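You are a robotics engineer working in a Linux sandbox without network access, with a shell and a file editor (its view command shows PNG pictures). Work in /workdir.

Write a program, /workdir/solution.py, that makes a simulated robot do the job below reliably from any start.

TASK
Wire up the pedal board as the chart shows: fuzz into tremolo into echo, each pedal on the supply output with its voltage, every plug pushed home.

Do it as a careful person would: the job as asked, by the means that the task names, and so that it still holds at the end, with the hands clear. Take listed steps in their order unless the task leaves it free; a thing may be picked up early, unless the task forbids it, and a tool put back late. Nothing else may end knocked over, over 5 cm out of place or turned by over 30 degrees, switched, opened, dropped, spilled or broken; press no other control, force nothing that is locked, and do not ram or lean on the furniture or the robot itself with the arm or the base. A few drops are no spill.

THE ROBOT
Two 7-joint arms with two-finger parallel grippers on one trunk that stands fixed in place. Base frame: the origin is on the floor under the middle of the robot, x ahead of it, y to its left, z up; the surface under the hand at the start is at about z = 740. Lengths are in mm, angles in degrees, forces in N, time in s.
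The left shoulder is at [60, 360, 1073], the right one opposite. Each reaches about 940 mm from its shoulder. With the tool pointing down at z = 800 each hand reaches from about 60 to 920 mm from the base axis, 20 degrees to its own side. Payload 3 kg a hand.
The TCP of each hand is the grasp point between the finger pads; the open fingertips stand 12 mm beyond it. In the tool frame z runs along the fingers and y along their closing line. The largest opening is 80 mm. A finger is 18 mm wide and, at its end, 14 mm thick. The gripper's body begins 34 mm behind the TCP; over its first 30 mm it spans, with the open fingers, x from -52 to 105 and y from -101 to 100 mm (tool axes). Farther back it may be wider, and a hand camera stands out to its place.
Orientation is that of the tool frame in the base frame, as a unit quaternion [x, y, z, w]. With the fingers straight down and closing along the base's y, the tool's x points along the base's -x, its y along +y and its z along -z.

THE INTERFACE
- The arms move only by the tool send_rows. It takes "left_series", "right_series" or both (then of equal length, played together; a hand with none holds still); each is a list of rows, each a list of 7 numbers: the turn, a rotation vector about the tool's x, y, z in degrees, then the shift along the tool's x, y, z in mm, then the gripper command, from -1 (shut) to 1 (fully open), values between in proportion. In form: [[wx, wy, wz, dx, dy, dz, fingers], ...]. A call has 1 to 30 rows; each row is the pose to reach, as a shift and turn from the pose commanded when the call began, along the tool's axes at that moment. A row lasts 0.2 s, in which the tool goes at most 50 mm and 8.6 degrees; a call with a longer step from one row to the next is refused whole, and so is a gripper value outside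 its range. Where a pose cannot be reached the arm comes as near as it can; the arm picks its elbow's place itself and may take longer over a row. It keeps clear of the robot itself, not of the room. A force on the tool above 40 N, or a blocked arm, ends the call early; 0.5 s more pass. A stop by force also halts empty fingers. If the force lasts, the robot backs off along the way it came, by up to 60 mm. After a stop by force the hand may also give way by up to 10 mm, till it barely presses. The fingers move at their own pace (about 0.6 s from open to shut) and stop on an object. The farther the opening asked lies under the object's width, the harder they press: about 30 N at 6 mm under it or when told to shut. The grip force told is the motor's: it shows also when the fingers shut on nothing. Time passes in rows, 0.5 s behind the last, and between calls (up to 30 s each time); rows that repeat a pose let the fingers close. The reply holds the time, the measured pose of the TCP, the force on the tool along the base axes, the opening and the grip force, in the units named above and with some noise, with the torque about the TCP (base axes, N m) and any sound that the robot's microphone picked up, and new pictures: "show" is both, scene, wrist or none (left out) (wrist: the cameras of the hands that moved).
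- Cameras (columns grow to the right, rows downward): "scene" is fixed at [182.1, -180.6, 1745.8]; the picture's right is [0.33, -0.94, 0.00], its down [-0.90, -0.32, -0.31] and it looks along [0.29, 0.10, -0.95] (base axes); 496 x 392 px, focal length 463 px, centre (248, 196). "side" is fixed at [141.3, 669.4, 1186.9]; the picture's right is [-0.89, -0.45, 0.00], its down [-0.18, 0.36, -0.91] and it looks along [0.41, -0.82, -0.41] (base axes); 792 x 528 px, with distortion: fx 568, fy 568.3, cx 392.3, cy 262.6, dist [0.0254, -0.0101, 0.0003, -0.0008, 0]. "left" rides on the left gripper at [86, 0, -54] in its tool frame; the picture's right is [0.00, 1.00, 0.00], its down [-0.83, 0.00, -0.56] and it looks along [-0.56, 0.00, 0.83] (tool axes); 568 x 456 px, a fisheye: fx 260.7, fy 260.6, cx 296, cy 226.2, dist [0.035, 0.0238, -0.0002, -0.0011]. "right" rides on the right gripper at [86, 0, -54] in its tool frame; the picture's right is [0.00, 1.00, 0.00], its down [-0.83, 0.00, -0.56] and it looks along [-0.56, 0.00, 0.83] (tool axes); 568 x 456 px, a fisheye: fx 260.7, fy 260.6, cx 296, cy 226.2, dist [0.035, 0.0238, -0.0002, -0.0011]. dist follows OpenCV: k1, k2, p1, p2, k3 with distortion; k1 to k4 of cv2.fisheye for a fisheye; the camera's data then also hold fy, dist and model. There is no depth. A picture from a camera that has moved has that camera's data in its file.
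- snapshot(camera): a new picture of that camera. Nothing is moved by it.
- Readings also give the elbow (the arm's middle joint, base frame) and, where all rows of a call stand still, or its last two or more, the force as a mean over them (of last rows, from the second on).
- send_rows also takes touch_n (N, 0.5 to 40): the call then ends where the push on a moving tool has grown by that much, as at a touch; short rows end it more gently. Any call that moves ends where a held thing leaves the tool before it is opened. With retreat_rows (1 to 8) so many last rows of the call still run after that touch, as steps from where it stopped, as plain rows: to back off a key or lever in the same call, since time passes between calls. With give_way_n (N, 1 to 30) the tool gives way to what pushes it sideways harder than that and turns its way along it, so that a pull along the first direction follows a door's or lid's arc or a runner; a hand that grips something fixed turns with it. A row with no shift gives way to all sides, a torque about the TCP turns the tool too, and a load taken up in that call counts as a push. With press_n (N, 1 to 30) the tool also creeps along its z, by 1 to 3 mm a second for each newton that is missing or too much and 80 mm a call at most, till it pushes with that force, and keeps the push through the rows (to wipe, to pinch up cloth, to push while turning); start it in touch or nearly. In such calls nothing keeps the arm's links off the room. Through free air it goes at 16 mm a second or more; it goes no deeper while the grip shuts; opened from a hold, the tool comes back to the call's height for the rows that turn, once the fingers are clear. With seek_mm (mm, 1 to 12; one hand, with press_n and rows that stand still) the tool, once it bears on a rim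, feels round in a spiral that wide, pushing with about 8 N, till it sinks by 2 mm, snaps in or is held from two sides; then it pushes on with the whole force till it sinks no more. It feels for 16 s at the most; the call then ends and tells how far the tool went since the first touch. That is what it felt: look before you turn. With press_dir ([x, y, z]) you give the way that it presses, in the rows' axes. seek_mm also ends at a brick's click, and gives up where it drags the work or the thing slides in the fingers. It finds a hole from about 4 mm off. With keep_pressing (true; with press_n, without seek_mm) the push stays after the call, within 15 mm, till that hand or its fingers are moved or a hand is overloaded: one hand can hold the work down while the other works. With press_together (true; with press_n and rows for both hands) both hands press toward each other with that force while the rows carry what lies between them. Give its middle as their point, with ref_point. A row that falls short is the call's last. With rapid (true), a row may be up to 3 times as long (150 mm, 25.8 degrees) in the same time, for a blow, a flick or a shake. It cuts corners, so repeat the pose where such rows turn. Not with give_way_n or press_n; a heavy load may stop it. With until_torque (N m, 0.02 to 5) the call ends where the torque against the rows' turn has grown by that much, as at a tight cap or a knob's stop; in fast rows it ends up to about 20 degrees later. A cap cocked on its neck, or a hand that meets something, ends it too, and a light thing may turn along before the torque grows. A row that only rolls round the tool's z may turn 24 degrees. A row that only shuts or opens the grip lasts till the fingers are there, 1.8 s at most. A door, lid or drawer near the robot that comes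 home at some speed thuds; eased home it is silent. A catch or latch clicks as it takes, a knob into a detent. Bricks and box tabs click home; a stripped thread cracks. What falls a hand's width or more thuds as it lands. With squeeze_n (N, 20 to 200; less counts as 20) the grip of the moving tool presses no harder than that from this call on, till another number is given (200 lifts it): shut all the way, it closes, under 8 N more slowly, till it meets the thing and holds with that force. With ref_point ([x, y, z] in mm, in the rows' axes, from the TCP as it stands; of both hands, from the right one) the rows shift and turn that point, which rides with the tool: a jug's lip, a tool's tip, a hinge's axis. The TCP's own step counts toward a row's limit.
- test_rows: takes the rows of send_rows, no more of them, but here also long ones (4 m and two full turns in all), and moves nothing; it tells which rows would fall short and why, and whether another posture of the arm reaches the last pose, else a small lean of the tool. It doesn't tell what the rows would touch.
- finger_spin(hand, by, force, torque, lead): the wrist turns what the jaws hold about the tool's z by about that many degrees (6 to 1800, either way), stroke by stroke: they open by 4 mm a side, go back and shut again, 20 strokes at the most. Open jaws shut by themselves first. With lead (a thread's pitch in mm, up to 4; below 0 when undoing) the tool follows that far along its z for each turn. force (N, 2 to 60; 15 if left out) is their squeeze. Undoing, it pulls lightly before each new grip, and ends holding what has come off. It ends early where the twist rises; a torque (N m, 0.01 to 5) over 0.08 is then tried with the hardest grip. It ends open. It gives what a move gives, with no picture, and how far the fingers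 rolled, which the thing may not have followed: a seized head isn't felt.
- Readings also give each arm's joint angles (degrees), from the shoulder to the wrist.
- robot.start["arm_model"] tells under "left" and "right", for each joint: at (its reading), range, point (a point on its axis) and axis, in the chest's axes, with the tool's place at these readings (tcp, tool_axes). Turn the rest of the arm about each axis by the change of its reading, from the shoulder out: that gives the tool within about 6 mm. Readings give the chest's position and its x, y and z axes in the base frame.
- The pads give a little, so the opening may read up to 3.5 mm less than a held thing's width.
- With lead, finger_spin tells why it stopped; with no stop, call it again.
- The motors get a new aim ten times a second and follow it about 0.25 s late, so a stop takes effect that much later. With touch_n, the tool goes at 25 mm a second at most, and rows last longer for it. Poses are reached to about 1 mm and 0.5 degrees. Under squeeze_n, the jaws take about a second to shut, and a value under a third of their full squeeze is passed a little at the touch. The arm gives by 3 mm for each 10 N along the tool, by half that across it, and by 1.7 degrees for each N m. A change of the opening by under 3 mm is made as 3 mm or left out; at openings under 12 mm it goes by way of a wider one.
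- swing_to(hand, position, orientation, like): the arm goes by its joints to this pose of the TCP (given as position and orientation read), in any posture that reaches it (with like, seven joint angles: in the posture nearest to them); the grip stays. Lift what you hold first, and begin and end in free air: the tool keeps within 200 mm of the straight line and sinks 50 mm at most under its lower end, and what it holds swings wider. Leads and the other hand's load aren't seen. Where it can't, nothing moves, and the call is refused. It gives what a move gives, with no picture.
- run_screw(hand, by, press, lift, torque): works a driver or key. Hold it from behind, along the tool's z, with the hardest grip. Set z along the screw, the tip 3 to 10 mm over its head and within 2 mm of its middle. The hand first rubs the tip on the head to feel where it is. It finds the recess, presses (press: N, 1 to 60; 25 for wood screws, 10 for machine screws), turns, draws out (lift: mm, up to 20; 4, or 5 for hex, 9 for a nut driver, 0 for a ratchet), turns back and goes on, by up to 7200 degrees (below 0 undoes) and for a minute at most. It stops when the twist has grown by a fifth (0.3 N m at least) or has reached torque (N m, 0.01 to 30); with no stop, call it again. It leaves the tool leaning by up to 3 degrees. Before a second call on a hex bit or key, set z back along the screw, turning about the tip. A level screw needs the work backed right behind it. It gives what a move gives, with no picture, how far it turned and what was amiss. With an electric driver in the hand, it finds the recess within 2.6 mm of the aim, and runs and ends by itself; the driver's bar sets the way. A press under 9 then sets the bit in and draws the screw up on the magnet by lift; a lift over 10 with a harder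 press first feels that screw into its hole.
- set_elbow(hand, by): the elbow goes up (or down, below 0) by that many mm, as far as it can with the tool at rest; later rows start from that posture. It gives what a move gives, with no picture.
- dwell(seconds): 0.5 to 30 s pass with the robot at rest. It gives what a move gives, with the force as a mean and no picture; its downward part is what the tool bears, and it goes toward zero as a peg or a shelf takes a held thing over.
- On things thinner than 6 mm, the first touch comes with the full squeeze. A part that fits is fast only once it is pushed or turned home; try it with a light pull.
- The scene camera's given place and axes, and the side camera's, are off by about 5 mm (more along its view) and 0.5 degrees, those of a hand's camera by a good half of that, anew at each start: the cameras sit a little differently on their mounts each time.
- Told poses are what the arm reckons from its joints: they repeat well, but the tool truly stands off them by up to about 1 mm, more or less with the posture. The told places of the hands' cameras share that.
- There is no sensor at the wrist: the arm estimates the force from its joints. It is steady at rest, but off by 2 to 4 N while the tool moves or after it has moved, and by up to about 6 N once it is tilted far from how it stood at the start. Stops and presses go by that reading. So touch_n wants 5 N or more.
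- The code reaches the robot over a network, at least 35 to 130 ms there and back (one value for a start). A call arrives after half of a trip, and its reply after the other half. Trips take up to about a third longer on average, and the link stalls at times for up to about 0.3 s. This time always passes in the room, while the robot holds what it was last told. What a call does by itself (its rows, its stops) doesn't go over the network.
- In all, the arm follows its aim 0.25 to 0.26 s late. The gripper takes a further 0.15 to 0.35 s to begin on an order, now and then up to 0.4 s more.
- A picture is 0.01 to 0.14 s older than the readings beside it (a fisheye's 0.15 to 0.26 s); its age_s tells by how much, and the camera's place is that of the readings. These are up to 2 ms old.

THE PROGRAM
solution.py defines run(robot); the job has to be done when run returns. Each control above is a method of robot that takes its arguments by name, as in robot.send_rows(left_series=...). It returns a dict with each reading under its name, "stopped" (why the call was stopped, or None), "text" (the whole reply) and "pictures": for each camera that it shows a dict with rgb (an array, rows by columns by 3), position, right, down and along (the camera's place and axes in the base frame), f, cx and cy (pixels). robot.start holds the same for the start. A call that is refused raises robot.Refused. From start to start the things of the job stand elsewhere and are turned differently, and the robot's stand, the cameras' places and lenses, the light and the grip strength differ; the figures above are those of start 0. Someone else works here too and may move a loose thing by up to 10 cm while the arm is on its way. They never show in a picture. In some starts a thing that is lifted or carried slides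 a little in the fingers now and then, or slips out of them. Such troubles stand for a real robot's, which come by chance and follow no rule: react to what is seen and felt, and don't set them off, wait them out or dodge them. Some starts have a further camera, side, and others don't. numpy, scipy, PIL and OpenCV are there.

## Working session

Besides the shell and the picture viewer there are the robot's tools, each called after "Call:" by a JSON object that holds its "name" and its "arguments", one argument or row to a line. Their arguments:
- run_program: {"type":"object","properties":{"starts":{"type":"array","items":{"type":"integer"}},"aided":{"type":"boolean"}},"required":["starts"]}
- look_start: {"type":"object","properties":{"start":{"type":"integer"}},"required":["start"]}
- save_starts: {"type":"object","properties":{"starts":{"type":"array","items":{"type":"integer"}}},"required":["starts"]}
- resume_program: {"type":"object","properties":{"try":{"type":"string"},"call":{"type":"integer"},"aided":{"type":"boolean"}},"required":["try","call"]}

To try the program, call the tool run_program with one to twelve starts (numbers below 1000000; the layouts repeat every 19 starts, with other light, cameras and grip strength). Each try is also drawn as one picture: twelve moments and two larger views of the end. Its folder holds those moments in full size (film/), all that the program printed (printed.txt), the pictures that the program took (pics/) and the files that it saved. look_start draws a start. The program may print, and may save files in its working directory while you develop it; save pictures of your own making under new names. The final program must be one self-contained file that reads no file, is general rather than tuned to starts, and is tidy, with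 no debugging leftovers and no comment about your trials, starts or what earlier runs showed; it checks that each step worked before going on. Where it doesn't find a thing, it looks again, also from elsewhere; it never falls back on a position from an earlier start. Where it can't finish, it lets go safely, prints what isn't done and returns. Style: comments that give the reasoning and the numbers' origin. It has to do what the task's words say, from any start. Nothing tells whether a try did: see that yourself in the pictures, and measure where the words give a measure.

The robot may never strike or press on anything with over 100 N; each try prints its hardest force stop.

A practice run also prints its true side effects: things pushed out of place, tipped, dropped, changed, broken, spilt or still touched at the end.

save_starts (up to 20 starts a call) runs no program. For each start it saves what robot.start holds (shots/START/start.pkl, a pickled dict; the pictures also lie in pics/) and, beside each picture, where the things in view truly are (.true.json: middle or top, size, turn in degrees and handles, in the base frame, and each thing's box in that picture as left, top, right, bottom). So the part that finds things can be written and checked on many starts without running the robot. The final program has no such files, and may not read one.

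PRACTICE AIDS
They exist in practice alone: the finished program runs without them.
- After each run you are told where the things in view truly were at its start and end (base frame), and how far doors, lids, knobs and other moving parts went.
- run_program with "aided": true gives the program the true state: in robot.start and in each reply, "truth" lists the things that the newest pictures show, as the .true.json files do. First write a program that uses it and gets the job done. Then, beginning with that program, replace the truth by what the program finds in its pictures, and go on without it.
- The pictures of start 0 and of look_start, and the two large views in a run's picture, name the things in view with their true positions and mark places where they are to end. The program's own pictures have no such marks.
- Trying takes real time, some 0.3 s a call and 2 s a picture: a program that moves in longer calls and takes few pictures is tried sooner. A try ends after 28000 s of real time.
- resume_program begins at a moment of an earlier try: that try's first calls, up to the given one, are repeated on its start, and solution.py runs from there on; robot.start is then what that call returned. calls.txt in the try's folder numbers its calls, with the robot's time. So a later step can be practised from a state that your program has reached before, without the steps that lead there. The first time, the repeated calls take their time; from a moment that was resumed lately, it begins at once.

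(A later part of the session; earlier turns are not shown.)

```bash
cd /workdir/dev && sed -n 262,350p p4_job.py; cat devjob.py devlog.py; cat ed.py; cat mkres.py
```

```text
            raise Trouble("no loose plug is in sight and within reach")
        return self.making_room(*best) or best

    def making_room(self, planner, move):
        """If a sweep would push one plug into another, the planner and the move that take the
        other out of its lane first."""
        if move.purpose != SWEEP:
            return None
        plug = planner.plug
        along, ahead = lattice((-PLUG_TAIL, plug.kind.pin), (0.0, np.linalg.norm(move.push) + 20.0), step=8.0).T
        lane = plug.point(along) + ahead[:, None] * unit(heading_of(move.push))
        for lead in self.leads:
            for other in lead.ends:
                if other is not plug and other in self.lying and other.covers(lane, 4.0).any():
                    clearing = Planner(self, lead, other, planner.jack, lane)
                    if move := clearing.best(self.arms):
                        dbg('    making room')
                        return clearing, move
        return None

    # ---- Acting -----------------------------------------------------------------------------
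    def lower(self, position, heading, lean):
        """Come down from above, feeling for anything in the way. Gives how far short it ends."""
        arm = self.arm
        arm.travel(np.r_[position[:2], arm.table_z + HOVER], heading, lean, pace=25.0)
        if not arm.move(position + 12.0 * UP, pace=15.0, touch_n=10.0)["stopped"]:
            if arm.move(position, pace=2.0, touch_n=7.0)["stopped"]:
                arm.move(arm.position + UP)
        return arm.position[2] - position[2]

    def sweep(self, plug, move):
        arm = self.arm
        arm.fingers(0.0)
        if self.lower(move.position, move.heading, move.lean) > 5.5:
            raise Trouble("the fingers came down on something")
        start = arm.position
        arm.move(start + move.push, pace=5.0, touch_n=12.0)
        swept = replace(plug, shoulder=plug.shoulder + (arm.position - start) * [1.0, 1.0, 0.0])
        arm.move(arm.position - 5.0 * unit(heading_of(move.push)) + 5.0 * UP)
        arm.rise()
        return swept

    def drag(self, plug, move):
        arm = self.arm
        arm.opening = move.opening
        if self.lower(move.position, move.heading, move.lean) > 5.5:
            raise Trouble("the fingers came down on something")
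        arm.fingers(0.0)
        dbg('    pinch', arm.position[2] - move.position[2], arm.reading('opening'), arm.reading('wrist_force'))
        lift = JACK_HEIGHT * UP     # over the cords that hang from the jacks
        arm.move(arm.position + lift, pace=5.0, touch_n=8.0)
        arm.move(arm.position + move.push, pace=5.0, touch_n=8.0)
        dbg('    dragged', arm.reading('opening'), arm.reading('wrist_force'))
        arm.move(np.r_[arm.position[:2], move.position[2] + 10.0], pace=8.0)
        arm.fingers(move.opening)
        way = heading_of(plug.point(-PLUG_TAIL) - arm.position)
        drawn = Plug(plug.kind, np.r_[arm.position[:2], plug.shoulder[2]] - move.along * unit(way), way)
        arm.rise()
        return drawn

    def grasp(self, plug, move):
        """Take the plug. Gives the TCP's height above its axis if it is held square and alone."""
        arm = self.arm
        arm.opening = move.opening
        short = self.lower(move.position, move.heading, move.lean)
        if short > 5.5:
            raise Trouble("the fingers came down on something")
        arm.fingers(0.0)
        width = arm.reading("opening")
        dbg('    grasp short', round(short, 1), 'width', width, 'force', arm.reading('wrist_force'), self.inhand(plug))
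        if width < 2.0:
            raise Trouble(f"the fingers missed the {plug.kind.name} plug")
        # The pads give by about 1.4 mm on a handle.
        return arm.position[2] - plug.shoulder[2] if abs(width + 1.4 - 2 * plug.kind.radius) < 1.2 else None

    def carry(self, position, heading, lean):
        self.arm.rise(CARRY)
        if self.arm.holding():
            self.arm.travel(position, heading, lean, pace=22.0)
        if not self.arm.holding():
            raise Trouble("the plug slipped out of the fingers")

    def lay_aside(self, planner, move):
        arm = self.arm
        position, heading, laid = planner.resting_place(move)
        dbg('    lay at', self.ab(laid))
        self.carry(np.r_[position[:2], arm.table_z + HOVER], heading, move.lean)
        # If more than the plug is in the grip, a short fall lets the cords draw them apart.
        bunch = arm.reading("opening") > 2 * laid.kind.radius

def _truth(self): return [t for t in self.robot.last.get('truth', []) if 'plug' in t['name']]
def _note(self):
    self.robot.extra[self.arm.side] = (self.board.origin, self.board.heading, self.arm.mount); self.robot.extra['plugged'] = set(self.plugged)
def _ab(self, p):
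    if p is None: return '-'
    a, b, _ = self.board.coordinates(p.shoulder); return '(%d,%d,%d)' % (a, b, wrapped(p.heading - self.board.heading))
def _report(self, found):
    dbg('SURVEY', round(self.arm.readings['clock']), 'pic', self.robot.e, 'board', self.board.origin[:2], round(self.board.heading, 1), ' | '.join(l.kind.name[1] + ' ' + ' '.join(self.ab(e) + ('' if e in self.lying else '?') + ('' if e is None or e.score > .7 else '%.2f' % e.score) for e in l.ends) for l in self.leads if l.ends), 'extra', [self.ab(p) for k in found for p in found[k] if p not in self.lying])
    im = render(self.scene, self.lying); cv2.imwrite('scene%03d.jpg' % self.robot.e, im[..., ::-1])
def render(sc, plugs):
    w = np.argwhere(sc.detail > 0); lo, hi = w.min(0), w.max(0); l = sc.layers[lo[0]:hi[0], lo[1]:hi[1]]
    im = np.ascontiguousarray(np.clip(l[...,RED,None]*[255,40,40]+l[...,METAL,None]*[60,200,255]*(1-l[...,BLACK,None])+l[...,BARE,None]*[230,220,190]+l[...,HIDDEN,None]*[90,90,130]+np.clip(1-l.sum(2),0,1)[...,None]*[60,120,60],0,255).astype(np.uint8))
    P = lambda p: (int(round(p[1]-sc.CORNER[1]-lo[1])), int(round(p[0]-sc.CORNER[0]-lo[0])))
    for p in plugs: cv2.line(im, P(p.point(-p.kind.handle)), P(p.point(0)), (0,255,0), 1); cv2.circle(im, P(p.point(0)), 3, (0,160,0), 1)
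    return im[::-1, ::-1]
def _inhand(self, plug):
    T = _truth(self); arm = self.arm
    if not T: return ''
    t = min(T, key=lambda u: np.linalg.norm(np.array(u['centre']) - arm.position))
    return '%s yaw %d tilt %s' % (arm.axes.T @ (np.array(t['centre']) - arm.position), wrapped(2 * (t['yaw'] - 90 - arm.heading)) / 2, t['tilt'])
def _seated(self, jack):
    T = _truth(self)
    if not T: return ''
    t = min(T, key=lambda u: np.linalg.norm(np.array(u['centre']) - self.board.jack(jack)))
    return np.array(self.board.coordinates(t['centre'])) - [-3.4 if 'red' in t['name'] else -13.8, JACKS[jack][0], 40]
def _final(self):
    dbg('END plugged', len(self.plugged), 'doubts', self.doubts, 'clock', round(self.arm.readings['clock']), 'pics', self.robot.k)
Job.note, Job.ab, Job.report, Job.inhand, Job.seated, Job.final = _note, _ab, _report, _inhand, _seated, _final


# ---- development only ----
import pickle as _pickle, time as _time, builtins as _b
_pf = open('out.txt', 'w')
def dbg(*a):
    _pf.write(' '.join(str(v) for v in a) + '\n'); _pf.flush()
np.set_printoptions(precision=1, suppress=True, linewidth=200)
class Logged:
    def __init__(s, robot):
        s._r = robot; s.start = robot.start; s.Refused = robot.Refused; s.n = 0; s.k = 0; s.e = 0; s.tag = ''; s.last = dict(robot.start); s.extra = {}
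        s.f = open('log.pks', 'wb')
    def __getattr__(s, name):
        def f(**kw):
            r = getattr(s._r, name)(**kw)
            if name != 'test_rows':
                s.n += 1
                s.last.update(r)
                if r.get('pictures'):
                    _pickle.dump((s.tag, s.n, {k: v for k, v in s.last.items() if k != 'arm_model'}, dict(s.extra)), s.f); s.f.flush(); s.k += len(r["pictures"]); s.e += 1
                if r.get('stopped') or r.get('heard'): dbg('      call', s.n, name, 't', r['clock'], r.get('heard', ''), '|', (r.get('stopped') or '')[:130])
            return r
        return f
def sub(f, old, new):
    f='/workdir/dev/'+f; s=open(f).read(); assert s.count(old)==1,(f,old[:60],s.count(old)); open(f,'w').write(s.replace(old,new))
def between(f, start, end, new):
    f='/workdir/dev/'+f; s=open(f).read(); i=s.index(start); j=s.index(end,i); open(f,'w').write(s[:i]+new+s[j:])
import sys,pickle,os; sys.path.insert(0,'/workdir/dev')
from lg import *
run,i,code=sys.argv[1],int(sys.argv[2]),open(sys.argv[3]).read()
e=load(run)[i]; st=pickle.load(open('/workdir/shots/0/start.pkl','rb'))
spec=dict(start={'arm_model':st['arm_model'],'chest position':st['chest position']},extra=e[3],side=side(e),code=code)
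src=open('/workdir/dev/devres.py').read().replace("_pickle.load(open('/workdir/dev/resume.pkl', 'rb'))","_pickle.loads(%r)"%pickle.dumps(spec))
os.system('sh /workdir/dev/build.sh'); open('/workdir/solution.py','a').write(src); print('call',e[1],e[0],e[3]['plugged'])
```

```bash
cd /workdir/dev && cat p2_see.py
```

```text
# ---------------------------------------------------------------------------------------------
# The leads
# ---------------------------------------------------------------------------------------------
@dataclass(frozen=True)
class Kind:
    """A kind of lead. Places along a plug count forward from its shoulder, the front of the
    handle, which bears on the jack once the plug is home."""
    name: str
    layer: int          # of the Scene
    radius: float       # of the handle
    handle: float       # its length
    pin: float          # its length
    cord_radius: float
    cord_lengths: tuple     # the shortest and the longest


RED, BLACK, METAL, BARE, HIDDEN = range(5)      # the layers of a Scene
PATCH = Kind("patch", RED, radius=6.5, handle=28.0, pin=30.0, cord_radius=2.5, cord_lengths=(424.0, 432.0))
POWER = Kind("power", BLACK, radius=5.0, handle=26.0, pin=9.5, cord_radius=1.5, cord_lengths=(420.0, 468.0))
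PLUG_TAIL = 38.0        # from the shoulder back to where the cord begins, in both kinds
PIN_RADIUS = 3.2


@dataclass(eq=False)
class Plug:
    kind: Kind
    shoulder: np.ndarray
    heading: float
    score: float = 1.0

    def point(self, along, across=0.0):
        along, across = (np.asarray(v, float)[..., None] for v in (along, across))
        return self.shoulder + along * unit(self.heading) + across * unit(self.heading + 90.0)

    def distance(self, other):
        return float(np.linalg.norm((self.shoulder - other.shoulder)[:2]))

    def covers(self, points, margin, tail=PLUG_TAIL):
        """Which points lie within `margin` of the plug, seen from above."""
        offset = points - self.shoulder
        along, across = offset @ unit(self.heading), abs(offset @ unit(self.heading + 90.0))
        radius = np.where(along > margin, PIN_RADIUS, self.kind.radius)
        return (along > -tail - margin) & (along < self.kind.pin + margin) & (across < radius + margin)


def lattice(*spans, step):
    """Points that fill a box, given by its (from, to) along each axis."""
    lines = [np.linspace(low, high, int(np.ceil(abs(high - low) / most)) + 1)
             for (low, high), most in zip(spans, np.broadcast_to(step, len(spans)))]
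    return np.stack(np.meshgrid(*lines, indexing="ij"), -1).reshape(-1, len(spans))


def hand_parts(opening):
    """The hand as boxes in the tool frame; the first five are what its own camera sees of it."""
    half = opening / 2.0
    parts = []
    for side in (1.0, -1.0):
        parts.append(((-9.0, 9.0), (side * half, side * (half + FINGER_THICKNESS)), (-8.0, FINGERTIP)))
        parts.append(((-10.0, 10.0), (side * (half + 5.0), side * (half + 29.0)), (-35.0, -8.0)))
    return parts + [((-22.0, 22.0), (-100.0, 100.0), (-90.0, -34.0)),      # body
                    ((-52.0, -22.0), (-20.0, 20.0), (-90.0, -44.0)),       # block on its front
                    ((60.0, 112.0), (-25.0, 25.0), (-90.0, -44.0))]        # camera


def board_parts(plugged):
    """The board and the plugs in it as boxes in board coordinates."""
    parts = [(PLATE[:2], (b, b + PLATE[3] / 2), (8.0, 20.0)) for b in np.linspace(*PLATE[2:], 5)[:4]]
    parts += [((0.0, BOX_DEPTH), (b - BOX_WIDTH / 2, b + BOX_WIDTH / 2), (20.0, BOX_TOP)) for b in BOXES.values()]
    parts += [((KNOB_FRONT, 60.0), (BOXES[name] - 40.0, BOXES[name] + 40.0), (BOX_TOP, KNOB_TOP)) for name in BOX_HUES]
    return parts + [((-PLUG_TAIL, 0.0), (JACKS[name][0] - 6.5, JACKS[name][0] + 6.5),
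                     (JACK_HEIGHT - 6.5, JACK_HEIGHT + 6.5)) for name in plugged]


class Scene:
    """A map of the table top in cells of 1 mm, put together from hand-camera pictures. Its
    layers tell, from 0 to 1, how far a cell shows red lead, black lead, metal, bare wood, or
    nothing because it is hidden."""

    CORNER, SHAPE = np.array([0.0, -1000.0]), (1100, 1800)
    HEIGHT = 5.5        # above the table, where the axes of lying plugs are

    def __init__(self):
        self.layers = np.zeros((*self.SHAPE, 5), np.float32)
        self.layers[..., HIDDEN] = 1.0
        self.detail = np.zeros(self.SHAPE, np.float32)      # px per mm of the picture used

    def add(self, view, board, plugged, table):
        """Take over the cells that this picture shows in more detail than the earlier ones."""
        level = board.origin[2] + self.HEIGHT
        above = view.position[2] - level
        middle = (view.position[:2] - self.CORNER).astype(int)
        window = tuple(slice(max(0, at - int(2 * above)), min(size, at + int(2 * above)))
                       for at, size in zip(middle, self.SHAPE))
        x, y = np.mgrid[window] + self.CORNER[:, None, None]
        points = np.stack([x, y, np.full_like(x, level)], -1)
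        distance = np.linalg.norm(points - view.position, axis=2)
        detail = view.picture["f"] * above / distance ** 2
        solids = [board.point(*lattice(*part, step=30.0).T) for part in board_parts(plugged)]
        visible = (view.sample(points, view.open_pixels(solids)) > 0.99) & (detail > 0.4)
        visible &= table.margin(points) > 2.0
        if visible.sum() < 1000:
            return
        layers = classify(view.sample(points, view.rgb.astype(np.float32)) + 1.0, visible, detail)
        # A cell beside something that hides others yields to a picture with a clear view.
        margin = cv2.distanceTransform(visible.astype(np.uint8), cv2.DIST_L2, 3)
        detail = visible * detail * np.clip(0.3 + margin / 30.0, 0.0, 1.0)
        better = detail > self.detail[window]
        self.layers[window][better] = layers[better]
        self.detail[window][better] = detail[better]

    def at(self, points):
        """All layers at the points, along a new last axis."""
        cells = np.clip(np.asarray(points)[..., :2] - self.CORNER, 0.0, np.array(self.SHAPE) - 1.001)
        row, column = np.moveaxis(cells.astype(int), -1, 0)
        down, right = np.moveaxis(cells % 1.0, -1, 0)[..., None].astype(np.float32)
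        return sum(self.layers[row + i, column + j] * abs(1 - i - down) * abs(1 - j - right)
                   for i in (0, 1) for j in (0, 1))

    def plug_scores(self, kind, poses):
        """How much each pose (x, y, heading) looks like a plug: about 1 at best."""
        r, length = kind.radius, kind.handle
        regions = [((2.0 - length, -1.5), (0.0, r - 3.0)),                  # the handle's core
                   ((2.0 - length, -1.5), (r - 2.0, r - 1.0)),              # its edges
                   ((2.0 - length, -1.5), (r + 1.5, r + 3.0)),              # beside it
                   ((1.5, 5.0), (3.5, r)),                                  # before the shoulder
                   ((2.0, kind.pin - 2.0), (0.0, 1.5)),                     # the pin
                   ((kind.pin + 2.0, kind.pin + 9.0), (0.0, 2.0)),          # beyond the tip
                   ((-PLUG_TAIL - 4.0, -length), (0.0, 1.0)),               # strain relief and cord
                   ((-PLUG_TAIL - 2.0, -length - 5.0), (r - 0.5, r + 1.0))]     # beside those
        turn = np.radians(poses[:, 2:])
        means = []
        for region in regions:
            along, across = lattice(*region, step=2.0).T
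            along, across = np.r_[along, along], np.r_[across, -across]
            seen = self.at(np.stack([poses[:, :1] + along * np.cos(turn) - across * np.sin(turn),
                                     poses[:, 1:2] + along * np.sin(turn) + across * np.cos(turn)], -1))
            means.append(seen.mean(1))
        core, edges, beside, before, pin, beyond, tail, beside_tail = means
        own, other = kind.layer, RED + BLACK - kind.layer
        # A cord of the other colour may lie over a plug, so that counts as half a match.
        filled = [part[:, own] + 0.5 * part[:, other] * np.minimum(1.0, 1.5 * core[:, own]) for part in (core, edges)]
        return (0.5 * filled[0] + 0.9 * filled[1] + 0.25 * pin[:, METAL] + 0.25 * tail[:, own]
                - 0.35 * beside[:, own] - 0.2 * before[:, own] - 0.25 * pin[:, own] - 0.15 * beyond[:, own]
                - 0.2 * beside_tail[:, own] - 0.3 * (1.0 - beside[:, [RED, BLACK, BARE]].sum(1)).clip(0.0) - 0.8)

    def plugs(self, kind, table_z, least=0.45):
        """All plugs of a kind that lie in view, the surest first."""
        thick = cv2.GaussianBlur(self.layers[..., kind.layer], (0, 0), 0.6 * kind.radius)
        cells = np.argwhere((thick > 0.68) & (thick >= ndimage.maximum_filter(thick, 3) - 0.03))
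        cells = np.unique(cells // 2, axis=0) * 2.0 + 0.5 + self.CORNER
        if not len(cells):
            return []
        headings = np.arange(0.0, 360.0, 10.0)
        shoulders = cells[:, None] + kind.handle / 2 * unit(headings)[:, :2]
        poses = np.column_stack([shoulders.reshape(-1, 2), np.tile(headings, len(cells))])
        middles = np.repeat(cells, len(headings), axis=0)
        scores = self.plug_scores(kind, poses)
        found = []
        while scores.max() > least - 0.2:
            pose = poses[scores.argmax()]
            scores[np.linalg.norm(middles - middles[scores.argmax()], axis=1) < 1.5 * kind.radius] = -1.0
            for size in (1.0, 1.0, 0.5, 0.5, 0.25):
                # Shifts of the handle's middle and turns about it.
                trials = size * lattice((-1.0, 1.0), (-1.0, 1.0), (-1.0, 1.0), step=1.0) * [1.0, 1.0, 3.0] + pose
                trials[:, :2] += kind.handle / 2 * (unit(trials[:, 2]) - unit(pose[2]))[:, :2]
                tried = self.plug_scores(kind, trials)
                pose = trials[tried.argmax()]
            plug = Plug(kind, np.r_[pose[:2], table_z + kind.radius], wrapped(pose[2]), float(tried.max()))
            if plug.score > least:
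                found.append(plug)
        found.sort(key=lambda plug: -plug.score)
        apart = []
        for plug in found:
            body = plug.point(np.linspace(4.0 - kind.handle, -4.0, 5))
            if all(cdist(body, other.point(np.linspace(-kind.handle, 0.0, 14))).min() > 1.2 * kind.radius
                   for other in apart):
                apart.append(plug)
        return apart

    def trace(self, plug, reach):
        """Follow a plug's cord in steps of 4 mm, along all ways that it may take at crossings and
        through hidden places. A cord's bend changes only slowly, so a turn onto another cord is
        costly. Yields each length with the ways' ends, headings and costs, the cheapest first."""
        kind, step, keep = plug.kind, 4.0, 2500
        changes = np.array([-6.0, -2.5, -1.0, 0.0, 1.0, 2.5, 6.0])      # of the bend, in degrees a step
        points, headings = plug.point([-PLUG_TAIL])[:, :2], np.array([plug.heading + 180.0])
        bends, costs = np.zeros(1), np.zeros(1)
        for length in np.arange(step, reach, step):
            parents, change = np.repeat(np.arange(len(costs)), len(changes)), np.tile(changes, len(costs))
            bends = np.clip(bends[parents] + change, -25.0, 25.0)
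            headings = headings[parents] + bends
            points = points[parents] + step * unit(headings)[:, :2]
            seen = self.at(points)
            covered = seen[:, [RED + BLACK - kind.layer, METAL, HIDDEN]].max(1)
            costs = (costs[parents] + (change / 4.0) ** 2 + (bends / 25.0) ** 2
                     + 2.0 * (1.0 - np.maximum(np.minimum(1.3 * seen[:, kind.layer], 1.0), 0.85 * covered)))
            # Only the cheapest way to each place, heading and bend goes on. Hidden ground gets
            # coarser bins, or the many ways through it would crowd out the rest.
            coarse = np.where(seen[:, HIDDEN:] > 0.5, 3.0, 1.0)
            bins = np.floor(np.column_stack([points / 2.0, headings % 360.0 / 5.0, bends / 3.0]) / coarse) * coarse
            order = costs.argsort()
            order = order[np.sort(np.unique(bins[order] @ [1e8, 1e4, 1e2, 1.0], return_index=True)[1])][:keep]
            points, headings, bends, costs = points[order], headings[order], bends[order], costs[order]
            yield length, points, headings, costs

    def follow(self, plug, ends):
        """For each plug in `ends`, the cost of the best way to it that has a cord's length."""
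        best = np.full(len(ends), np.inf)
        for length, points, headings, costs in self.trace(plug, plug.kind.cord_lengths[1] + 40.0):
            wrong_length = ((length - np.clip(length, *plug.kind.cord_lengths)) / 8.0) ** 2
            for index, end in enumerate(ends):
                miss = np.linalg.norm(points - end.point(-PLUG_TAIL)[:2], axis=1)
                arrival = np.maximum(miss - 2.5, 0.0) + (wrapped(headings - end.heading) / 15.0) ** 2
                best[index] = min(best[index], (costs + arrival).min() + wrong_length)
        return best


def disc(diameter):
    return cv2.getStructuringElement(cv2.MORPH_ELLIPSE, (diameter, diameter))


def classify(rgb, visible, detail):
    """The layers of a Scene from a rectified picture. Colours count relative to the wood around
    them, which takes out the light and the camera's colour cast."""
    brightness = rgb.sum(2)
    near = visible & (detail > 0.5 * detail[visible].max())
    low, high = np.percentile(brightness[near], [55.0, 90.0])       # the table is lighter than the floor
    typical = np.median(rgb[near & (brightness >= low) & (brightness <= high)], axis=0)
    smooth = cv2.GaussianBlur(rgb, (0, 0), 1.0)
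    no_cord = smooth[..., 1] > 0.88 * cv2.morphologyEx(smooth[..., 1], cv2.MORPH_CLOSE, disc(11))
    wood = typical
    for span in (41, 13):       # first the light's slow changes, then the shadows
        red, green, blue = np.moveaxis(smooth / wood, 2, 0)
        woody = (visible & no_cord & (green > 0.45) & (abs(red / green - 1.02) < 0.12)
                 & (abs(blue / green - 0.95) < 0.17)).astype(np.float32)
        weight, total = (cv2.blur(cv2.blur(image, (span, span)), (span, span))
                         for image in (woody, rgb * woody[..., None]))
        wood = (total + 0.03 * wood) / (weight[..., None] + 0.03)
    red, green, blue = np.moveaxis(rgb / wood, 2, 0)
    # Against the wood, red lead shows as (1.0, 0.4, 0.4), black as (0.3, 0.3, 0.4) with grey
    # highlights, a pin as (0.7, 0.8, 1.0) and a shadow as (0.8, 0.8, 0.8).
    reds = np.clip(((red - green) / np.maximum(red, 0.6) - 0.12) / 0.33, 0.0, 1.0)
    greys = np.clip(((blue - red) / np.maximum(red, 0.4) - 0.05) / 0.2, 0.0, 1.0)
    blacks = np.clip((0.72 + 0.12 * greys - red) / 0.27, 0.0, 1.0)
    layers = np.stack([reds, blacks * (1.0 - reds), greys * np.clip((red - 0.4) / 0.2, 0.0, 1.0)], -1)
    # What stays off the wood's colour over more than 30 mm is no lead, but floor or furniture.
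    foreign = (((layers.max(2) > 0.3) | (green < 0.6)) & visible).astype(np.uint8)
    foreign = cv2.morphologyEx(foreign, cv2.MORPH_OPEN, disc(31))
    table = (visible & (foreign == 0))[..., None]
    return np.concatenate([layers * table, (1.0 - layers.max(2, keepdims=True)) * table, ~visible[..., None]], 2)


def plug_in_jack(view, board, jack, kind):
    """The plug that sticks in a jack, as seen from above, and its gap to home; None if there is
    none. The gap is taken between the back of its handle and the jack's ring in the same
    picture, so that errors of the board's pose drop out."""
    step, (middle, ring_radius) = 0.25, JACKS[jack]

    def strip(image, a, across):
        return view.sample(board.point(a[:, None], middle + across, JACK_HEIGHT), image)

    # From above, the ring is a thin white line on both sides of the plug; the label comes after it.
    a, beside = np.arange(-9.0, 15.0, step), np.linspace(kind.radius + 0.7, ring_radius, 5)
    white = strip(view.whiteness(), a, np.r_[-beside, beside]).mean(1)
    peaks = white[12:-12] - np.maximum(white[:-24], white[24:])
    first = np.argmax(peaks > 0.3 * peaks.max())
    face = a[12 + first + peaks[first:first + 10].argmax()]

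    along, across = np.arange(-PLUG_TAIL - 5.0, -14.0, step), np.arange(-8.0, 8.1, step)
    radius = np.interp(along, [-PLUG_TAIL + 1.4, -PLUG_TAIL + 1.5, -kind.handle - 0.1, -kind.handle],
                       [kind.cord_radius, 2.8, 3.8, kind.radius])
    outline = cv2.GaussianBlur((abs(across) < radius[:, None]).astype(np.float32), (0, 0), 1.5)
    a, b = face + np.arange(along[0] - kind.pin + 1.0, along[-1] + 2.0, step), np.arange(-13.0, 13.1, step)
    green = strip(view.rgb[..., 1].astype(np.float32), a, b)        # both kinds are dark in green
    darkness = np.clip((0.8 - green / np.percentile(green, 75.0)) / 0.3, 0.0, 1.0).astype(np.float32)
    match = cv2.matchTemplate(darkness, outline, cv2.TM_CCOEFF_NORMED)
    row, column = np.unravel_index(match.argmax(), match.shape)
    if match[row, column] < 0.7:
        return None
    shoulder = a[row] - along[0]
    position = board.point(shoulder, middle + b[column] - across[0], JACK_HEIGHT)
    return Plug(kind, position, board.heading, match[row, column]), face - 2.0 - shoulder
```

```bash
cd /workdir/dev && cat p1_base.py
```

```text
"""Wire up the pedal board: fuzz into tremolo into echo, each pedal on its own supply voltage.

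The hand cameras find the board and are calibrated on the rings of its jacks. Then each step maps
the table, finds the loose plugs and makes one move: it plugs one in, or first frees it from its
neighbours. A plug counts as home once it is heard to snap, and all are looked at in the end.
"""
import contextlib
import itertools
from dataclasses import dataclass, replace

import cv2
import numpy as np
from scipy import ndimage
from scipy.optimize import least_squares
from scipy.spatial.distance import cdist
from scipy.spatial.transform import Rotation

# ---------------------------------------------------------------------------------------------
# Dimensions, in mm and degrees, measured in rectified hand-camera pictures.
# Board coordinates: a runs from the jack faces into the board, b along them to the left, and
# heights count from the table.
# ---------------------------------------------------------------------------------------------
UP = np.array([0.0, 0.0, 1.0])
TABLE_Z = 740.0                 # as given; the pictures and a touch of the fingers refine it

BOXES = {"supply": 165.0, "echo": 55.0, "fuzz": -55.0, "tremolo": -165.0}    # b of their middles
BOX_HUES = {"echo": 170.0, "fuzz": 24.0, "tremolo": 272.0}                   # teal, orange, purple
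BOX_WIDTH, BOX_DEPTH, BOX_TOP = 94.0, 120.0, 66.0
PLATE = (-3.0, 131.0, -222.0, 222.0)    # the plate under the boxes: a from, a to, b from, b to
KNOB_FRONT, KNOB_TOP = 26.0, 80.0
JACK_HEIGHT = 40.0
# Each jack by its printed label: b of its middle and the radius of its white ring.
JACKS = {
    "supply 9 V": (197.0, 7.8), "supply 12 V": (165.0, 7.8), "supply 18 V": (133.0, 7.8),
    "echo IN": (86.0, 9.3), "echo 12 V": (55.0, 7.8), "echo OUT": (24.0, 9.3),
    "fuzz IN": (-24.0, 9.3), "fuzz 9 V": (-55.0, 7.8), "fuzz OUT": (-86.0, 9.3),
    "tremolo IN": (-134.0, 9.3), "tremolo 18 V": (-165.0, 7.8), "tremolo OUT": (-196.0, 9.3),
}
HOLE_RADIUS = 3.5
SEAT = -1.0     # a of the front of a handle that is home: the ring's thickness

FINGERTIP = 12.5                # beyond the TCP
FINGER_HALF_WIDTH = 9.0
FINGER_THICKNESS = 14.0
HOVER = 102.0                   # with the TCP this high, the whole hand clears the knobs


class Trouble(Exception):
    """A step did not work out; the message says which."""


def unit(heading):
    angle = np.radians(heading)
    return np.stack([np.cos(angle), np.sin(angle), np.zeros_like(angle)], -1)


def heading_of(vector):
    return float(np.degrees(np.arctan2(vector[1], vector[0])))


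def wrapped(angle):
    return (angle + 180.0) % 360.0 - 180.0


def tool_axes(heading, lean=0.0):
    """The tool's axes as columns. The hand camera is behind the fingers and looks along
    `heading`; with a `lean` the fingers point that much forward of straight down."""
    return Rotation.from_euler("yz", [180.0 - lean, heading], degrees=True).as_matrix()


# ---------------------------------------------------------------------------------------------
# Pictures
# ---------------------------------------------------------------------------------------------
class View:
    """A hand camera's picture. `mount` corrects the told camera pose: a shift along the
    camera's own axes and a turn about them."""

    RIM = 1.03      # rad off the axis; the lens's dark rim begins a little farther out

    def __init__(self, picture, mount, hand=()):
        self.picture = picture
        self.hand = hand        # point sets of the hand's parts that are in the picture too
        self.rgb = picture["rgb"]
        told = np.array([picture["right"], picture["down"], picture["along"]], float)
        self.position = np.asarray(picture["position"], float) + mount[:3] @ told
        self.axes = Rotation.from_rotvec(mount[3:], degrees=True).as_matrix() @ told

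    def pixels(self, points):
        """Columns and rows of points in the base frame, by OpenCV's fisheye model."""
        picture = self.picture
        local = (np.asarray(points, float) - self.position) @ self.axes.T
        off_axis = np.hypot(local[..., 0], local[..., 1]) + 1e-9
        angle = np.arctan2(off_axis, local[..., 2])
        scale = angle * np.polyval([*picture["dist"][::-1], 1.0], angle ** 2) / off_axis
        return np.stack([picture["cx"] + picture["f"] * scale * local[..., 0],
                         picture["cy"] + picture["fy"] * scale * local[..., 1]], -1)

    def sample(self, points, image):
        """The values of `image`, which has the picture's size, at a 2-D array of points."""
        where = self.pixels(points).astype(np.float32)
        return cv2.remap(image, where[..., 0], where[..., 1], cv2.INTER_LINEAR)

    def open_pixels(self, solids):
        """1 where the picture shows neither the lens's rim, the hand nor one of the `solids`."""
        picture = self.picture
        mask = np.zeros(self.rgb.shape[:2], np.uint8)
        rim = picture["f"] * self.RIM * np.polyval([*picture["dist"][::-1], 1.0], self.RIM ** 2)
        cv2.circle(mask, (round(picture["cx"]), round(picture["cy"])), round(rim), 1, -1)
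        for parts, margin in ((self.hand, 14), (solids, 3)):
            for points in parts:
                outline = cv2.convexHull(self.pixels(points).round().astype(np.int32))
                cv2.fillConvexPoly(mask, outline, 0)
                cv2.polylines(mask, [outline], True, 0, margin)
        return mask.astype(np.float32)

    def hues(self):
        return cv2.cvtColor(self.rgb.astype(np.float32) / 255.0, cv2.COLOR_RGB2HSV)

    def whiteness(self):
        """The weakest colour channel: high on the rings, low on all four boxes."""
        return self.rgb.min(axis=2).astype(np.float32)


# ---------------------------------------------------------------------------------------------
# The board
# ---------------------------------------------------------------------------------------------
@dataclass
class Board:
    origin: np.ndarray      # on the table, under the middle of the row of jack faces
    heading: float          # the way that plugs go in

    def point(self, a, b, height=0.0):
        a, b, height = (np.asarray(v, float)[..., None] for v in (a, b, height))
        return self.origin + a * unit(self.heading) + b * unit(self.heading + 90.0) + height * UP

    def coordinates(self, points):
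        offset = np.asarray(points, float) - self.origin
        return offset @ unit(self.heading), offset @ unit(self.heading + 90.0), offset[..., 2]

    def jack(self, name):
        return self.point(0.0, JACKS[name][0], JACK_HEIGHT)


def board_by_colour(views):
    """The board to within some 20 mm, from the teal, orange and purple boxes in their order.
    The chart has the same colours. But it stands higher, so views from different places
    disagree about where it is."""
    cell = 5.0
    x, y = np.meshgrid(np.arange(250.0, 1000.0, cell), np.arange(-650.0, 650.0, cell), indexing="ij")
    halfway_up = np.stack([x, y, np.full_like(x, TABLE_Z + 43.0)], -1)
    covers = {}
    for name, box_hue in BOX_HUES.items():
        # The table's wood has nearly the orange's hue, but half its saturation.
        least, spread = (0.68, 12.0) if name == "fuzz" else (0.3, 25.0)
        seen = []
        for view in views:
            hue, saturation, value = np.moveaxis(view.hues(), 2, 0)
            mask = (abs(wrapped(hue - box_hue)) < spread) & (saturation > least) & (value > 0.1)
            seen.append(view.sample(halfway_up, mask.astype(np.float32)))
        covers[name] = ndimage.uniform_filter(np.median(seen, axis=0), (BOX_DEPTH / cell + 4, BOX_WIDTH / cell))
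    best, board = 0.0, None
    for heading in np.arange(-45.0, 45.1, 1.5):
        score = sum(ndimage.shift(cover, -BOXES[name] * unit(heading + 90.0)[:2] / cell, order=1)
                    for name, cover in covers.items())
        cell_at = np.unravel_index(score.argmax(), score.shape)
        if score[cell_at] > best:
            middle = np.array([x[cell_at], y[cell_at], TABLE_Z])
            best, board = score[cell_at], Board(middle - BOX_DEPTH / 2 * unit(heading), heading)
    return board if best > 1.2 else None    # of 3 for three boxes that are colour all over


def board_by_rings(view, rough):
    """The board to within 2 mm: the pose near `rough` that puts most white rings where seen.
    A jack with a plug in it simply adds nothing."""
    white = cv2.GaussianBlur(view.whiteness(), (0, 0), 0.7)
    turn = np.radians(np.arange(0, 360, 60))
    jack_b, radius = np.array(list(JACKS.values())).T[:, :, None]
    # Per jack: six points on the ring, six just outside it and its middle.
    radii = np.concatenate([np.tile((radius + HOLE_RADIUS) / 2, 6), np.tile(radius + 3.0, 6), 0 * radius], 1)
    turn = np.r_[turn, turn, 0.0]
    shifts = np.array([[x, y, 0.0] for x in np.arange(-36, 37, 2.0) for y in np.arange(-36, 37, 2.0)])
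    best, board = 0.0, rough
    for heading in rough.heading + np.arange(-8.0, 8.1, 0.75):
        pattern = Board(rough.origin, heading).point(0.0, jack_b + radii * np.cos(turn),
                                                     JACK_HEIGHT + radii * np.sin(turn))
        seen = view.sample(shifts[:, None] + pattern.reshape(-1, 3), white).reshape(len(shifts), 12, 13)
        ring = np.sort(seen[..., :6], axis=2)[..., :3].mean(2)
        contrast = ring - np.maximum(seen[..., 6:12].mean(2), seen[..., 12])
        score = np.clip(contrast, 0, None).sum(1)
        if score.max() > best:
            best, board = score.max(), Board(rough.origin + shifts[score.argmax()], heading)
    return board


def find_rings(view, board, reach):
    """The pixels of all free jacks that are seen within `reach` mm of where `board` has them."""
    per_mm, half = 3.0, 11.0
    white = view.whiteness()
    span = np.arange(-round(half * per_mm), round(half * per_mm) + 1) / per_mm
    distance = np.hypot(span[:, None], span)
    span = np.arange(-round((half + reach) * per_mm), round((half + reach) * per_mm) + 1) / per_mm
    found = {}
    for name, (b, radius) in JACKS.items():
        face = board.point(0.0, b + span[None, :], JACK_HEIGHT + span[:, None])
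        size = np.linalg.norm(view.pixels(board.point(0.0, b + np.array([1, 0]), JACK_HEIGHT + np.array([0, 1])))
                              - view.pixels(board.jack(name)), axis=1).min()
        if size < 0.55:     # px per mm: any smaller and the hole blurs away
            continue
        ring = ((distance > HOLE_RADIUS) & (distance < radius)).astype(np.float32)
        ring = cv2.GaussianBlur(ring, (0, 0), 0.8 * per_mm / size)
        match = cv2.matchTemplate(view.sample(face, white), ring, cv2.TM_CCOEFF_NORMED)
        row, column = np.unravel_index(match.argmax(), match.shape)
        if match[row, column] < 0.88 or not (0 < row < len(match) - 1 and 0 < column < len(match) - 1):
            continue
        height = (row + peak_offset(match[row - 1:row + 2, column]) - len(match) // 2) / per_mm
        along = (column + peak_offset(match[row, column - 1:column + 2]) - len(match) // 2) / per_mm
        found[name] = view.pixels(board.point(0.0, b + along, JACK_HEIGHT + height))
    return found


def peak_offset(three):
    """Where a parabola through three values peaks, from the middle one."""
    return 0.5 * (three[0] - three[2]) / min(three[0] - 2 * three[1] + three[2], -1e-9)


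def fit_board(pictures, board, mount, calibrate=False):
    """The board's pose that best explains the rings in the pictures, and with `calibrate` the
    camera's mount too. Gives both, and for each picture the jacks that were seen in it."""
    def unpack(values):
        return Board(values[:3], values[3]), (values[4:] if calibrate else mount)

    def misses(values):
        trial, trial_mount = unpack(values)
        views = [View(picture, trial_mount) for picture in pictures]
        parts = [(view.pixels([trial.jack(name) for name in seen]) - list(seen.values())).ravel()
                 for view, seen in zip(views, rings) if seen]
        if not calibrate:       # the board stays on the table, and one ring alone can't turn it
            return np.concatenate([*parts, (values[2:] - first[2:]) * [10.0, 0.1]])
        # A ring is seen to about 0.3 px; the mount is told to about 3 mm and 0.3 degrees.
        return np.concatenate([*parts, trial_mount * np.repeat([0.1, 1.0], 3),
                               np.full(4, 0.7 * (values[2] - TABLE_Z))])

    first = values = np.r_[board.origin, board.heading, mount if calibrate else []]
    for reach in (9.0, 3.0):
        board, mount = unpack(values)
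        rings = [find_rings(View(picture, mount), board, reach) for picture in pictures]
        if not any(rings):
            break
        values = least_squares(misses, values, loss="soft_l1", f_scale=0.4).x
    return *unpack(values), [set(seen) for seen in rings]


class Table(Board):
    """The table's front left corner and the heading that leads inward from its front edge."""

    def margin(self, points):
        """How far points are from those two edges. The other two are far from the leads."""
        a, b, _ = self.coordinates(points)
        return np.minimum(a, -b)


def find_table(views, board):
    """An edge of the table is the line across which the pictures darken most, all along it."""
    pictures = [(view, np.log(view.rgb[..., 1] + np.float32(10.0)), view.open_pixels([])) for view in views]

    def edge(inward, distances, along):
        points = Board(board.origin, inward).point(-distances[:, None], along)
        total, count = 0.0, 10.0
        for view, green, free in pictures:
            seen = ndimage.minimum_filter1d(view.sample(points, free), 25, axis=0) > 0.99
            # Cords are darker than the wood on both sides: closing wipes them out.
            wood = ndimage.grey_closing(view.sample(points, green), (15, 1))
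            fall = np.clip(-ndimage.gaussian_filter1d(wood, 2.0, axis=0, order=1), -0.05, 0.05)
            total, count = total + (fall * seen).sum(1), count + seen.sum(1)
        score = total / count
        return score.max(), distances[score.argmax()], inward

    _, front, heading = max(edge(inward, np.arange(120.0, 480.0), np.arange(-300.0, 301.0, 10.0))
                            for inward in board.heading + np.arange(-20.0, 20.1, 0.5))
    _, left, _ = edge(heading - 90.0, np.arange(PLATE[3] + 20.0, 600.0), np.arange(30.0 - front, 0.0, 5.0))
    return Table(Board(board.origin, heading).point(-front, left), heading)


# ---------------------------------------------------------------------------------------------
# The arms
# ---------------------------------------------------------------------------------------------
class Arm:
    """One arm. Its poses are a TCP position, a heading and a lean (see `tool_axes`)."""

    def __init__(self, robot, readings, side):
        self.robot, self.readings, self.side = robot, readings, side
        self.sign = 1.0 if side == "left" else -1.0
        self.model = robot.start["arm_model"][side]
        self.chest = np.array(robot.start["chest position"], float)
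        self.shoulder = self.chest + self.model["point"][0]
        self.opening = 80.0         # as last asked for
        self.snaps = 0              # heard so far: a plug snaps as it goes home,
        self.popped = False         # and pops as it comes out
        self.mount = np.zeros(6)    # see View
        self.table_z = TABLE_Z      # as this arm measures it: the two differ by about 1 mm

    def reading(self, name):
        return np.array(self.readings[f"{self.side}_{name}"], float)

    @property
    def position(self):
        return self.reading("position")

    @property
    def axes(self):
        return Rotation.from_quat(self.reading("orientation")).as_matrix()

    @property
    def heading(self):
        """Counted on from zero the way the wrist has turned, so it may pass 180 degrees."""
        by_wrist = heading_of(self.position - self.shoulder) + self.sign * self.reading("joint angles")[6]
        return by_wrist + wrapped(heading_of(self.axes[:, 1]) - 90.0 - by_wrist)

    @property
    def lean(self):
        fingers = self.axes[:, 2]
        return float(np.degrees(np.arctan2(fingers @ unit(self.heading), -fingers[2])))

    def wrist_heading(self, position, heading):
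        """Of the headings a full turn apart, the one nearest the middle of the wrist's range."""
        middle = heading_of(position - self.shoulder) + self.sign * np.mean(self.model["range"][6])
        return middle + wrapped(heading - middle)

    def kinematics(self, angles):
        """The TCP, the tool's axes and the Jacobian (per radian) at these joint angles."""
        model = self.model
        turns = Rotation.from_rotvec(np.array(model["axis"]) * (angles - model["at"])[:, None],
                                     degrees=True).as_matrix()
        turned, shift, points, axes = np.eye(3), self.chest, [], []
        for turn, point, axis in zip(turns, model["point"], model["axis"]):
            points.append(turned @ point + shift)
            axes.append(turned @ axis)
            turned = turned @ turn
            shift = points[-1] - turned @ point
        tcp = turned @ model["tcp"] + shift
        jacobian = np.hstack([np.cross(axes, tcp - points), axes]).T
        return tcp, turned @ np.array(model["tool_axes"]).T, jacobian

    def posture(self, position, heading, lean):
        """Joint angles for the pose with the elbow as high as the joints' ranges let it be,
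        or None. The elbow keeps 45 degrees of bend, as a straight arm feels forces poorly."""
        low, high = (np.array(self.model["range"]) + [6.0, -6.0]).T
        low[3] = 45.0
        bearing = heading_of(position - self.shoulder)
        wrist = self.sign * (self.wrist_heading(position, heading) - bearing)
        angles = np.clip([-self.sign * bearing, 25.0, 0.0, 120.0, 0.0, 35.0, wrist], low, high)
        axes, weights = tool_axes(heading, lean), np.repeat([0.003, 1.0], 3)
        for _ in range(40):
            tcp, tool, jacobian = self.kinematics(angles)
            miss = np.r_[position - tcp, Rotation.from_matrix(axes @ tool.T).as_rotvec()] * weights
            if np.linalg.norm(miss) < 0.002:
                return angles
            jacobian = jacobian * weights[:, None]
            free = np.array([1.0, 1.0, 0.2, 1.0, 1.0, 1.0, 1.0])
            for _ in range(2):      # the second time without the joints that are at their ends
                reduced = jacobian * free
                step = free * np.degrees(reduced.T @ np.linalg.solve(reduced @ reduced.T + 1e-4 * np.eye(6), miss))
                free = free * ~((angles <= low) & (step < 0) | (angles >= high) & (step > 0))
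            angles = np.clip(angles + step * min(1.0, 20.0 / max(abs(step).max(), 1e-9)), low, high)
        return None

    def call(self, control, **arguments):
        try:
            reply = getattr(self.robot, control)(**arguments)
        except self.robot.Refused as refusal:
            raise Trouble(f"{control} was refused: {refusal}") from refusal
        self.readings.update(reply)
        self.snaps += "snap" in str(reply.get("heard"))
        self.popped |= "pop" in str(reply.get("heard"))
        return reply

    def rows(self, poses, **options):
        """Play poses (position, axes), one a row."""
        position, axes = self.position, self.axes
        fingers = self.opening / 40.0 - 1.0
        series = [[*Rotation.from_matrix(axes.T @ turn).as_rotvec(degrees=True).tolist(),
                   *(axes.T @ (point - position)).tolist(), fingers] for point, turn in poses]
        return self.call("send_rows", **{f"{self.side}_series": series}, **options)

    def roughly_reaches(self, positions, headings, slack=0.0):
        """A quick test for many low poses. It is on the safe side of what `posture` finds for an
        upright hand, and with a `slack` of 1 on the other side, for any lean used here."""
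        x, y = (positions - self.shoulder)[..., :2].T
        wrist = wrapped(headings - np.degrees(np.arctan2(y, x)) - self.sign * np.mean(self.model["range"][6]))
        return (abs(np.hypot(x, y) - 542.0) < 222.0 + 130.0 * slack) & (abs(wrist) < 145.0 + 20.0 * slack)

    def reaches(self, position, heading, lean):
        """Whether the hand can get to the pose from above, without the elbow far to one side."""
        if not self.roughly_reaches(position, heading, slack=1.0):
            return False
        for z in {position[2], max(position[2], self.table_z + HOVER)}:
            angles = self.posture(np.r_[position[:2], z], heading, lean)
            if angles is None or abs(angles[2]) > 35.0:
                return False
        return True

    def move(self, position=None, heading=None, lean=None, pace=40.0, rest=0, **options):
        """Go straight to a pose at `pace` mm a row, then stand for `rest` rows. A `heading`
        is taken as it is, so that it also sets which way round the wrist turns."""
        start = np.r_[self.position, self.heading, self.lean]
        goal = np.r_[start[:3] if position is None else position,
                     start[3] if heading is None else heading, start[4] if lean is None else lean]
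        turn_pace = np.clip(pace / 5.0, 2.0, 7.5)
        count = int(max(1, np.ceil(np.linalg.norm((goal - start)[:3]) / pace),
                        np.ceil(np.linalg.norm((goal - start)[3:]) / turn_pace)))
        steps = np.linspace(start, goal, count + 1)
        # The way bends round the shoulder, so as to come no nearer to it than its ends are.
        outward = steps[:, :2] - self.shoulder[:2]
        radii = np.linalg.norm(outward, axis=1, keepdims=True)
        steps[:, :2] += outward * np.clip(min(radii[0], radii[-1], 340.0) / radii - 1.0, 0.0, 0.2)
        poses = [(step[:3], tool_axes(*step[3:])) for step in steps[1:]]
        show = options.pop("show", None)
        while len(poses) > 22:      # a call then turns less than half a turn
            reply = self.rows(poses[:20], **options)
            if reply["stopped"]:
                return reply
            poses = poses[20:]
        return self.rows(poses + poses[-1:] * rest, **options, **({"show": show} if show else {}))

    def go(self, position, heading=None, lean=None, **options):
        """A move that has to arrive."""
        axes = tool_axes(self.heading if heading is None else heading, self.lean if lean is None else lean)
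        reply = self.move(position, heading, lean, **options)
        if (np.linalg.norm(self.position - position) > 4.0
                or Rotation.from_matrix(axes.T @ self.axes).magnitude() > np.radians(3.0)):
            raise Trouble(f"the {self.side} hand did not arrive: {reply['stopped'] or 'out of reach'}")
        return reply

    def guard(self):
        """A move with a plug stops if a cord is caught, before that can drag the board along."""
        return {"touch_n": 8.0} if self.holding() else {}

    def rise(self, height=HOVER):
        if self.position[2] < self.table_z + height - 3.0:
            if self.move(np.r_[self.position[:2], self.table_z + height], pace=25.0, **self.guard())["stopped"]:
                raise Trouble(f"the {self.side} hand is held back")

    def travel(self, position, heading, lean=0.0, **options):
        """Go to a pose above everything, by a way above everything."""
        heading = self.wrist_heading(position, heading)
        self.rise()
        options.update(self.guard())
        try:
            return self.go(position, heading, lean, **options)
        except Trouble:
            dbg('    no arrival', self.side, self.position - position, round(self.heading - heading), self.reading("joint angles"), self.posture(position, heading, lean))
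            if self.holding():
                raise
            self.swing(position, heading, lean)
            return self.go(position, heading, lean, **options)

    def swing(self, position, heading, lean):
        """Take the upright posture above a place. The hand may sink by 50 mm on the way."""
        self.rise(190.0)
        position = np.r_[position[:2], max(position[2], self.table_z + 190.0)]
        wanted = self.posture(position, heading, lean)
        if wanted is not None:
            with contextlib.suppress(Trouble):
                self.call("swing_to", hand=self.side, position=position.tolist(), like=wanted.tolist(),
                          orientation=Rotation.from_matrix(tool_axes(heading, lean)).as_quat().tolist())
        dbg('      swung', self.reading("joint angles"))

    def raise_elbow(self):
        """The arm lets its elbow drift sideways from move to move, which costs the wrist range."""
        wanted = self.posture(self.position, self.heading, self.lean)
        if wanted is not None and abs(self.reading("joint angles")[2] - wanted[2]) > 30.0:
            self.swing(self.position, self.heading, self.lean)

    def park(self):
        """Out to this arm's own side, where the other one has the table to itself."""
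        self.rise(180.0)
        self.move(np.array([380.0, self.sign * 620.0, self.table_z + 310.0]), 0.0, 0.0)
        self.raise_elbow()

    def fingers(self, opening, rows=4, **options):
        """Open to that width, or shut for 0; the rows give the fingers their second."""
        self.opening = opening
        return self.rows([(self.position, self.axes)] * rows, **options)

    def holding(self):
        return self.opening == 0.0 and self.reading("opening") > 2.0

    def look(self, position, heading, lean=0.0):
        """Travel to a pose and take a picture. A picture is up to 0.26 s older than the camera
        pose told with it, hence the rest."""
        reply = self.travel(position, heading, lean, pace=22.0 if self.holding() else 40.0, rest=3, show="wrist")
        if self.side not in reply["pictures"]:
            reply = self.call("snapshot", camera=self.side)
        hand = [lattice(*part, step=10.0) @ self.axes.T + self.position
                for part in hand_parts(self.reading("opening"))[:5]]
        return View(reply["pictures"][self.side], self.mount, hand)
```

```bash
cd /workdir/dev && cat ins2.py; ls /workdir; ls -d /workdir/tries/023* 2>/dev/null | head -20; cat lg.py | head -20
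```

```text
import re,glob,sys,numpy as np
R=[]
for f in sorted(sum((glob.glob(f'/workdir/runs/{r}*/out.txt') for r in sys.argv[1].split(',')),[])):
    t=open(f).read()
    for blk in t.split('  MOVE')[1:]:
        blk=blk.split('SURVEY')[0].split('INSPECT')[0]
        m=re.search(r'seek depth (\S+) off \[(.*?)\]',blk)
        if not m: continue
        off=list(map(float,m[2].split())); kind='patch' if 'patch' in blk.split('\n')[0] else 'power'
        P=re.findall(r'push (\S+) (\S+) F',blk)
        R.append((kind,float(m[1]),off[1],off[2],len(P),'no snap' not in blk,float(P[-1][1]) if P else 0,f.split('/')[-2],re.search(r'short (\S+)',blk)[1],re.search(r'lean (\S+)',blk)[1]))
for k in ('patch','power'):
    G=[r for r in R if r[0]==k and r[5]]; B=[r for r in R if r[0]==k and not r[5]]
    a=np.array([r[1:5]+r[6:7] for r in G]); print(k,'good',len(G),'bad',len(B))
    for n,c in zip(('depth','dy','dz','pushes','end'),a.T): print('  ',n,np.percentile(c,[0,2,10,50,90,98,100]).round(1))
    for r in B: print('   BAD',r[1:5],r[6:])
    for r in G:
        if r[4]>1: print('   slow',r[1:5],r[6:])
__pycache__
dev
dev_012
dev_018
dev_022
pics
runs
shots
solution.py
start0
tab.py
view
import pickle,glob,sys,numpy as np,cv2
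def load(run):
    out=[]
    with open(f'/workdir/runs/{run}/log.pks','rb') as f:
        while True:
            try: out.append(pickle.load(f))
            except EOFError: break
    return out
def pic(e): return next(iter(e[2]['pictures'].values()))
def side(e): return next(iter(e[2]['pictures']))
def sheet(ims,cols=3,scale=1.0,name='a'):
    h=max(i.shape[0] for i in ims); w=max(i.shape[1] for i in ims)
    ims=[cv2.copyMakeBorder(i if i.ndim==3 else np.dstack([i]*3),0,h-i.shape[0],0,w-i.shape[1],cv2.BORDER_CONSTANT) for i in ims]
    while len(ims)%cols: ims.append(np.zeros_like(ims[0]))
    S=np.vstack([np.hstack(ims[i:i+cols]) for i in range(0,len(ims),cols)])
    if scale!=1: S=cv2.resize(S,None,fx=scale,fy=scale,interpolation=cv2.INTER_AREA)
    cv2.imwrite(f'/workdir/view/{name}.png',S[...,::-1])
if __name__=='__main__':
    L=load(sys.argv[1])
    if len(sys.argv)<3: print([(i,e[0],side(e)[0],e[1]) for i,e in enumerate(L)]); sys.exit()
```

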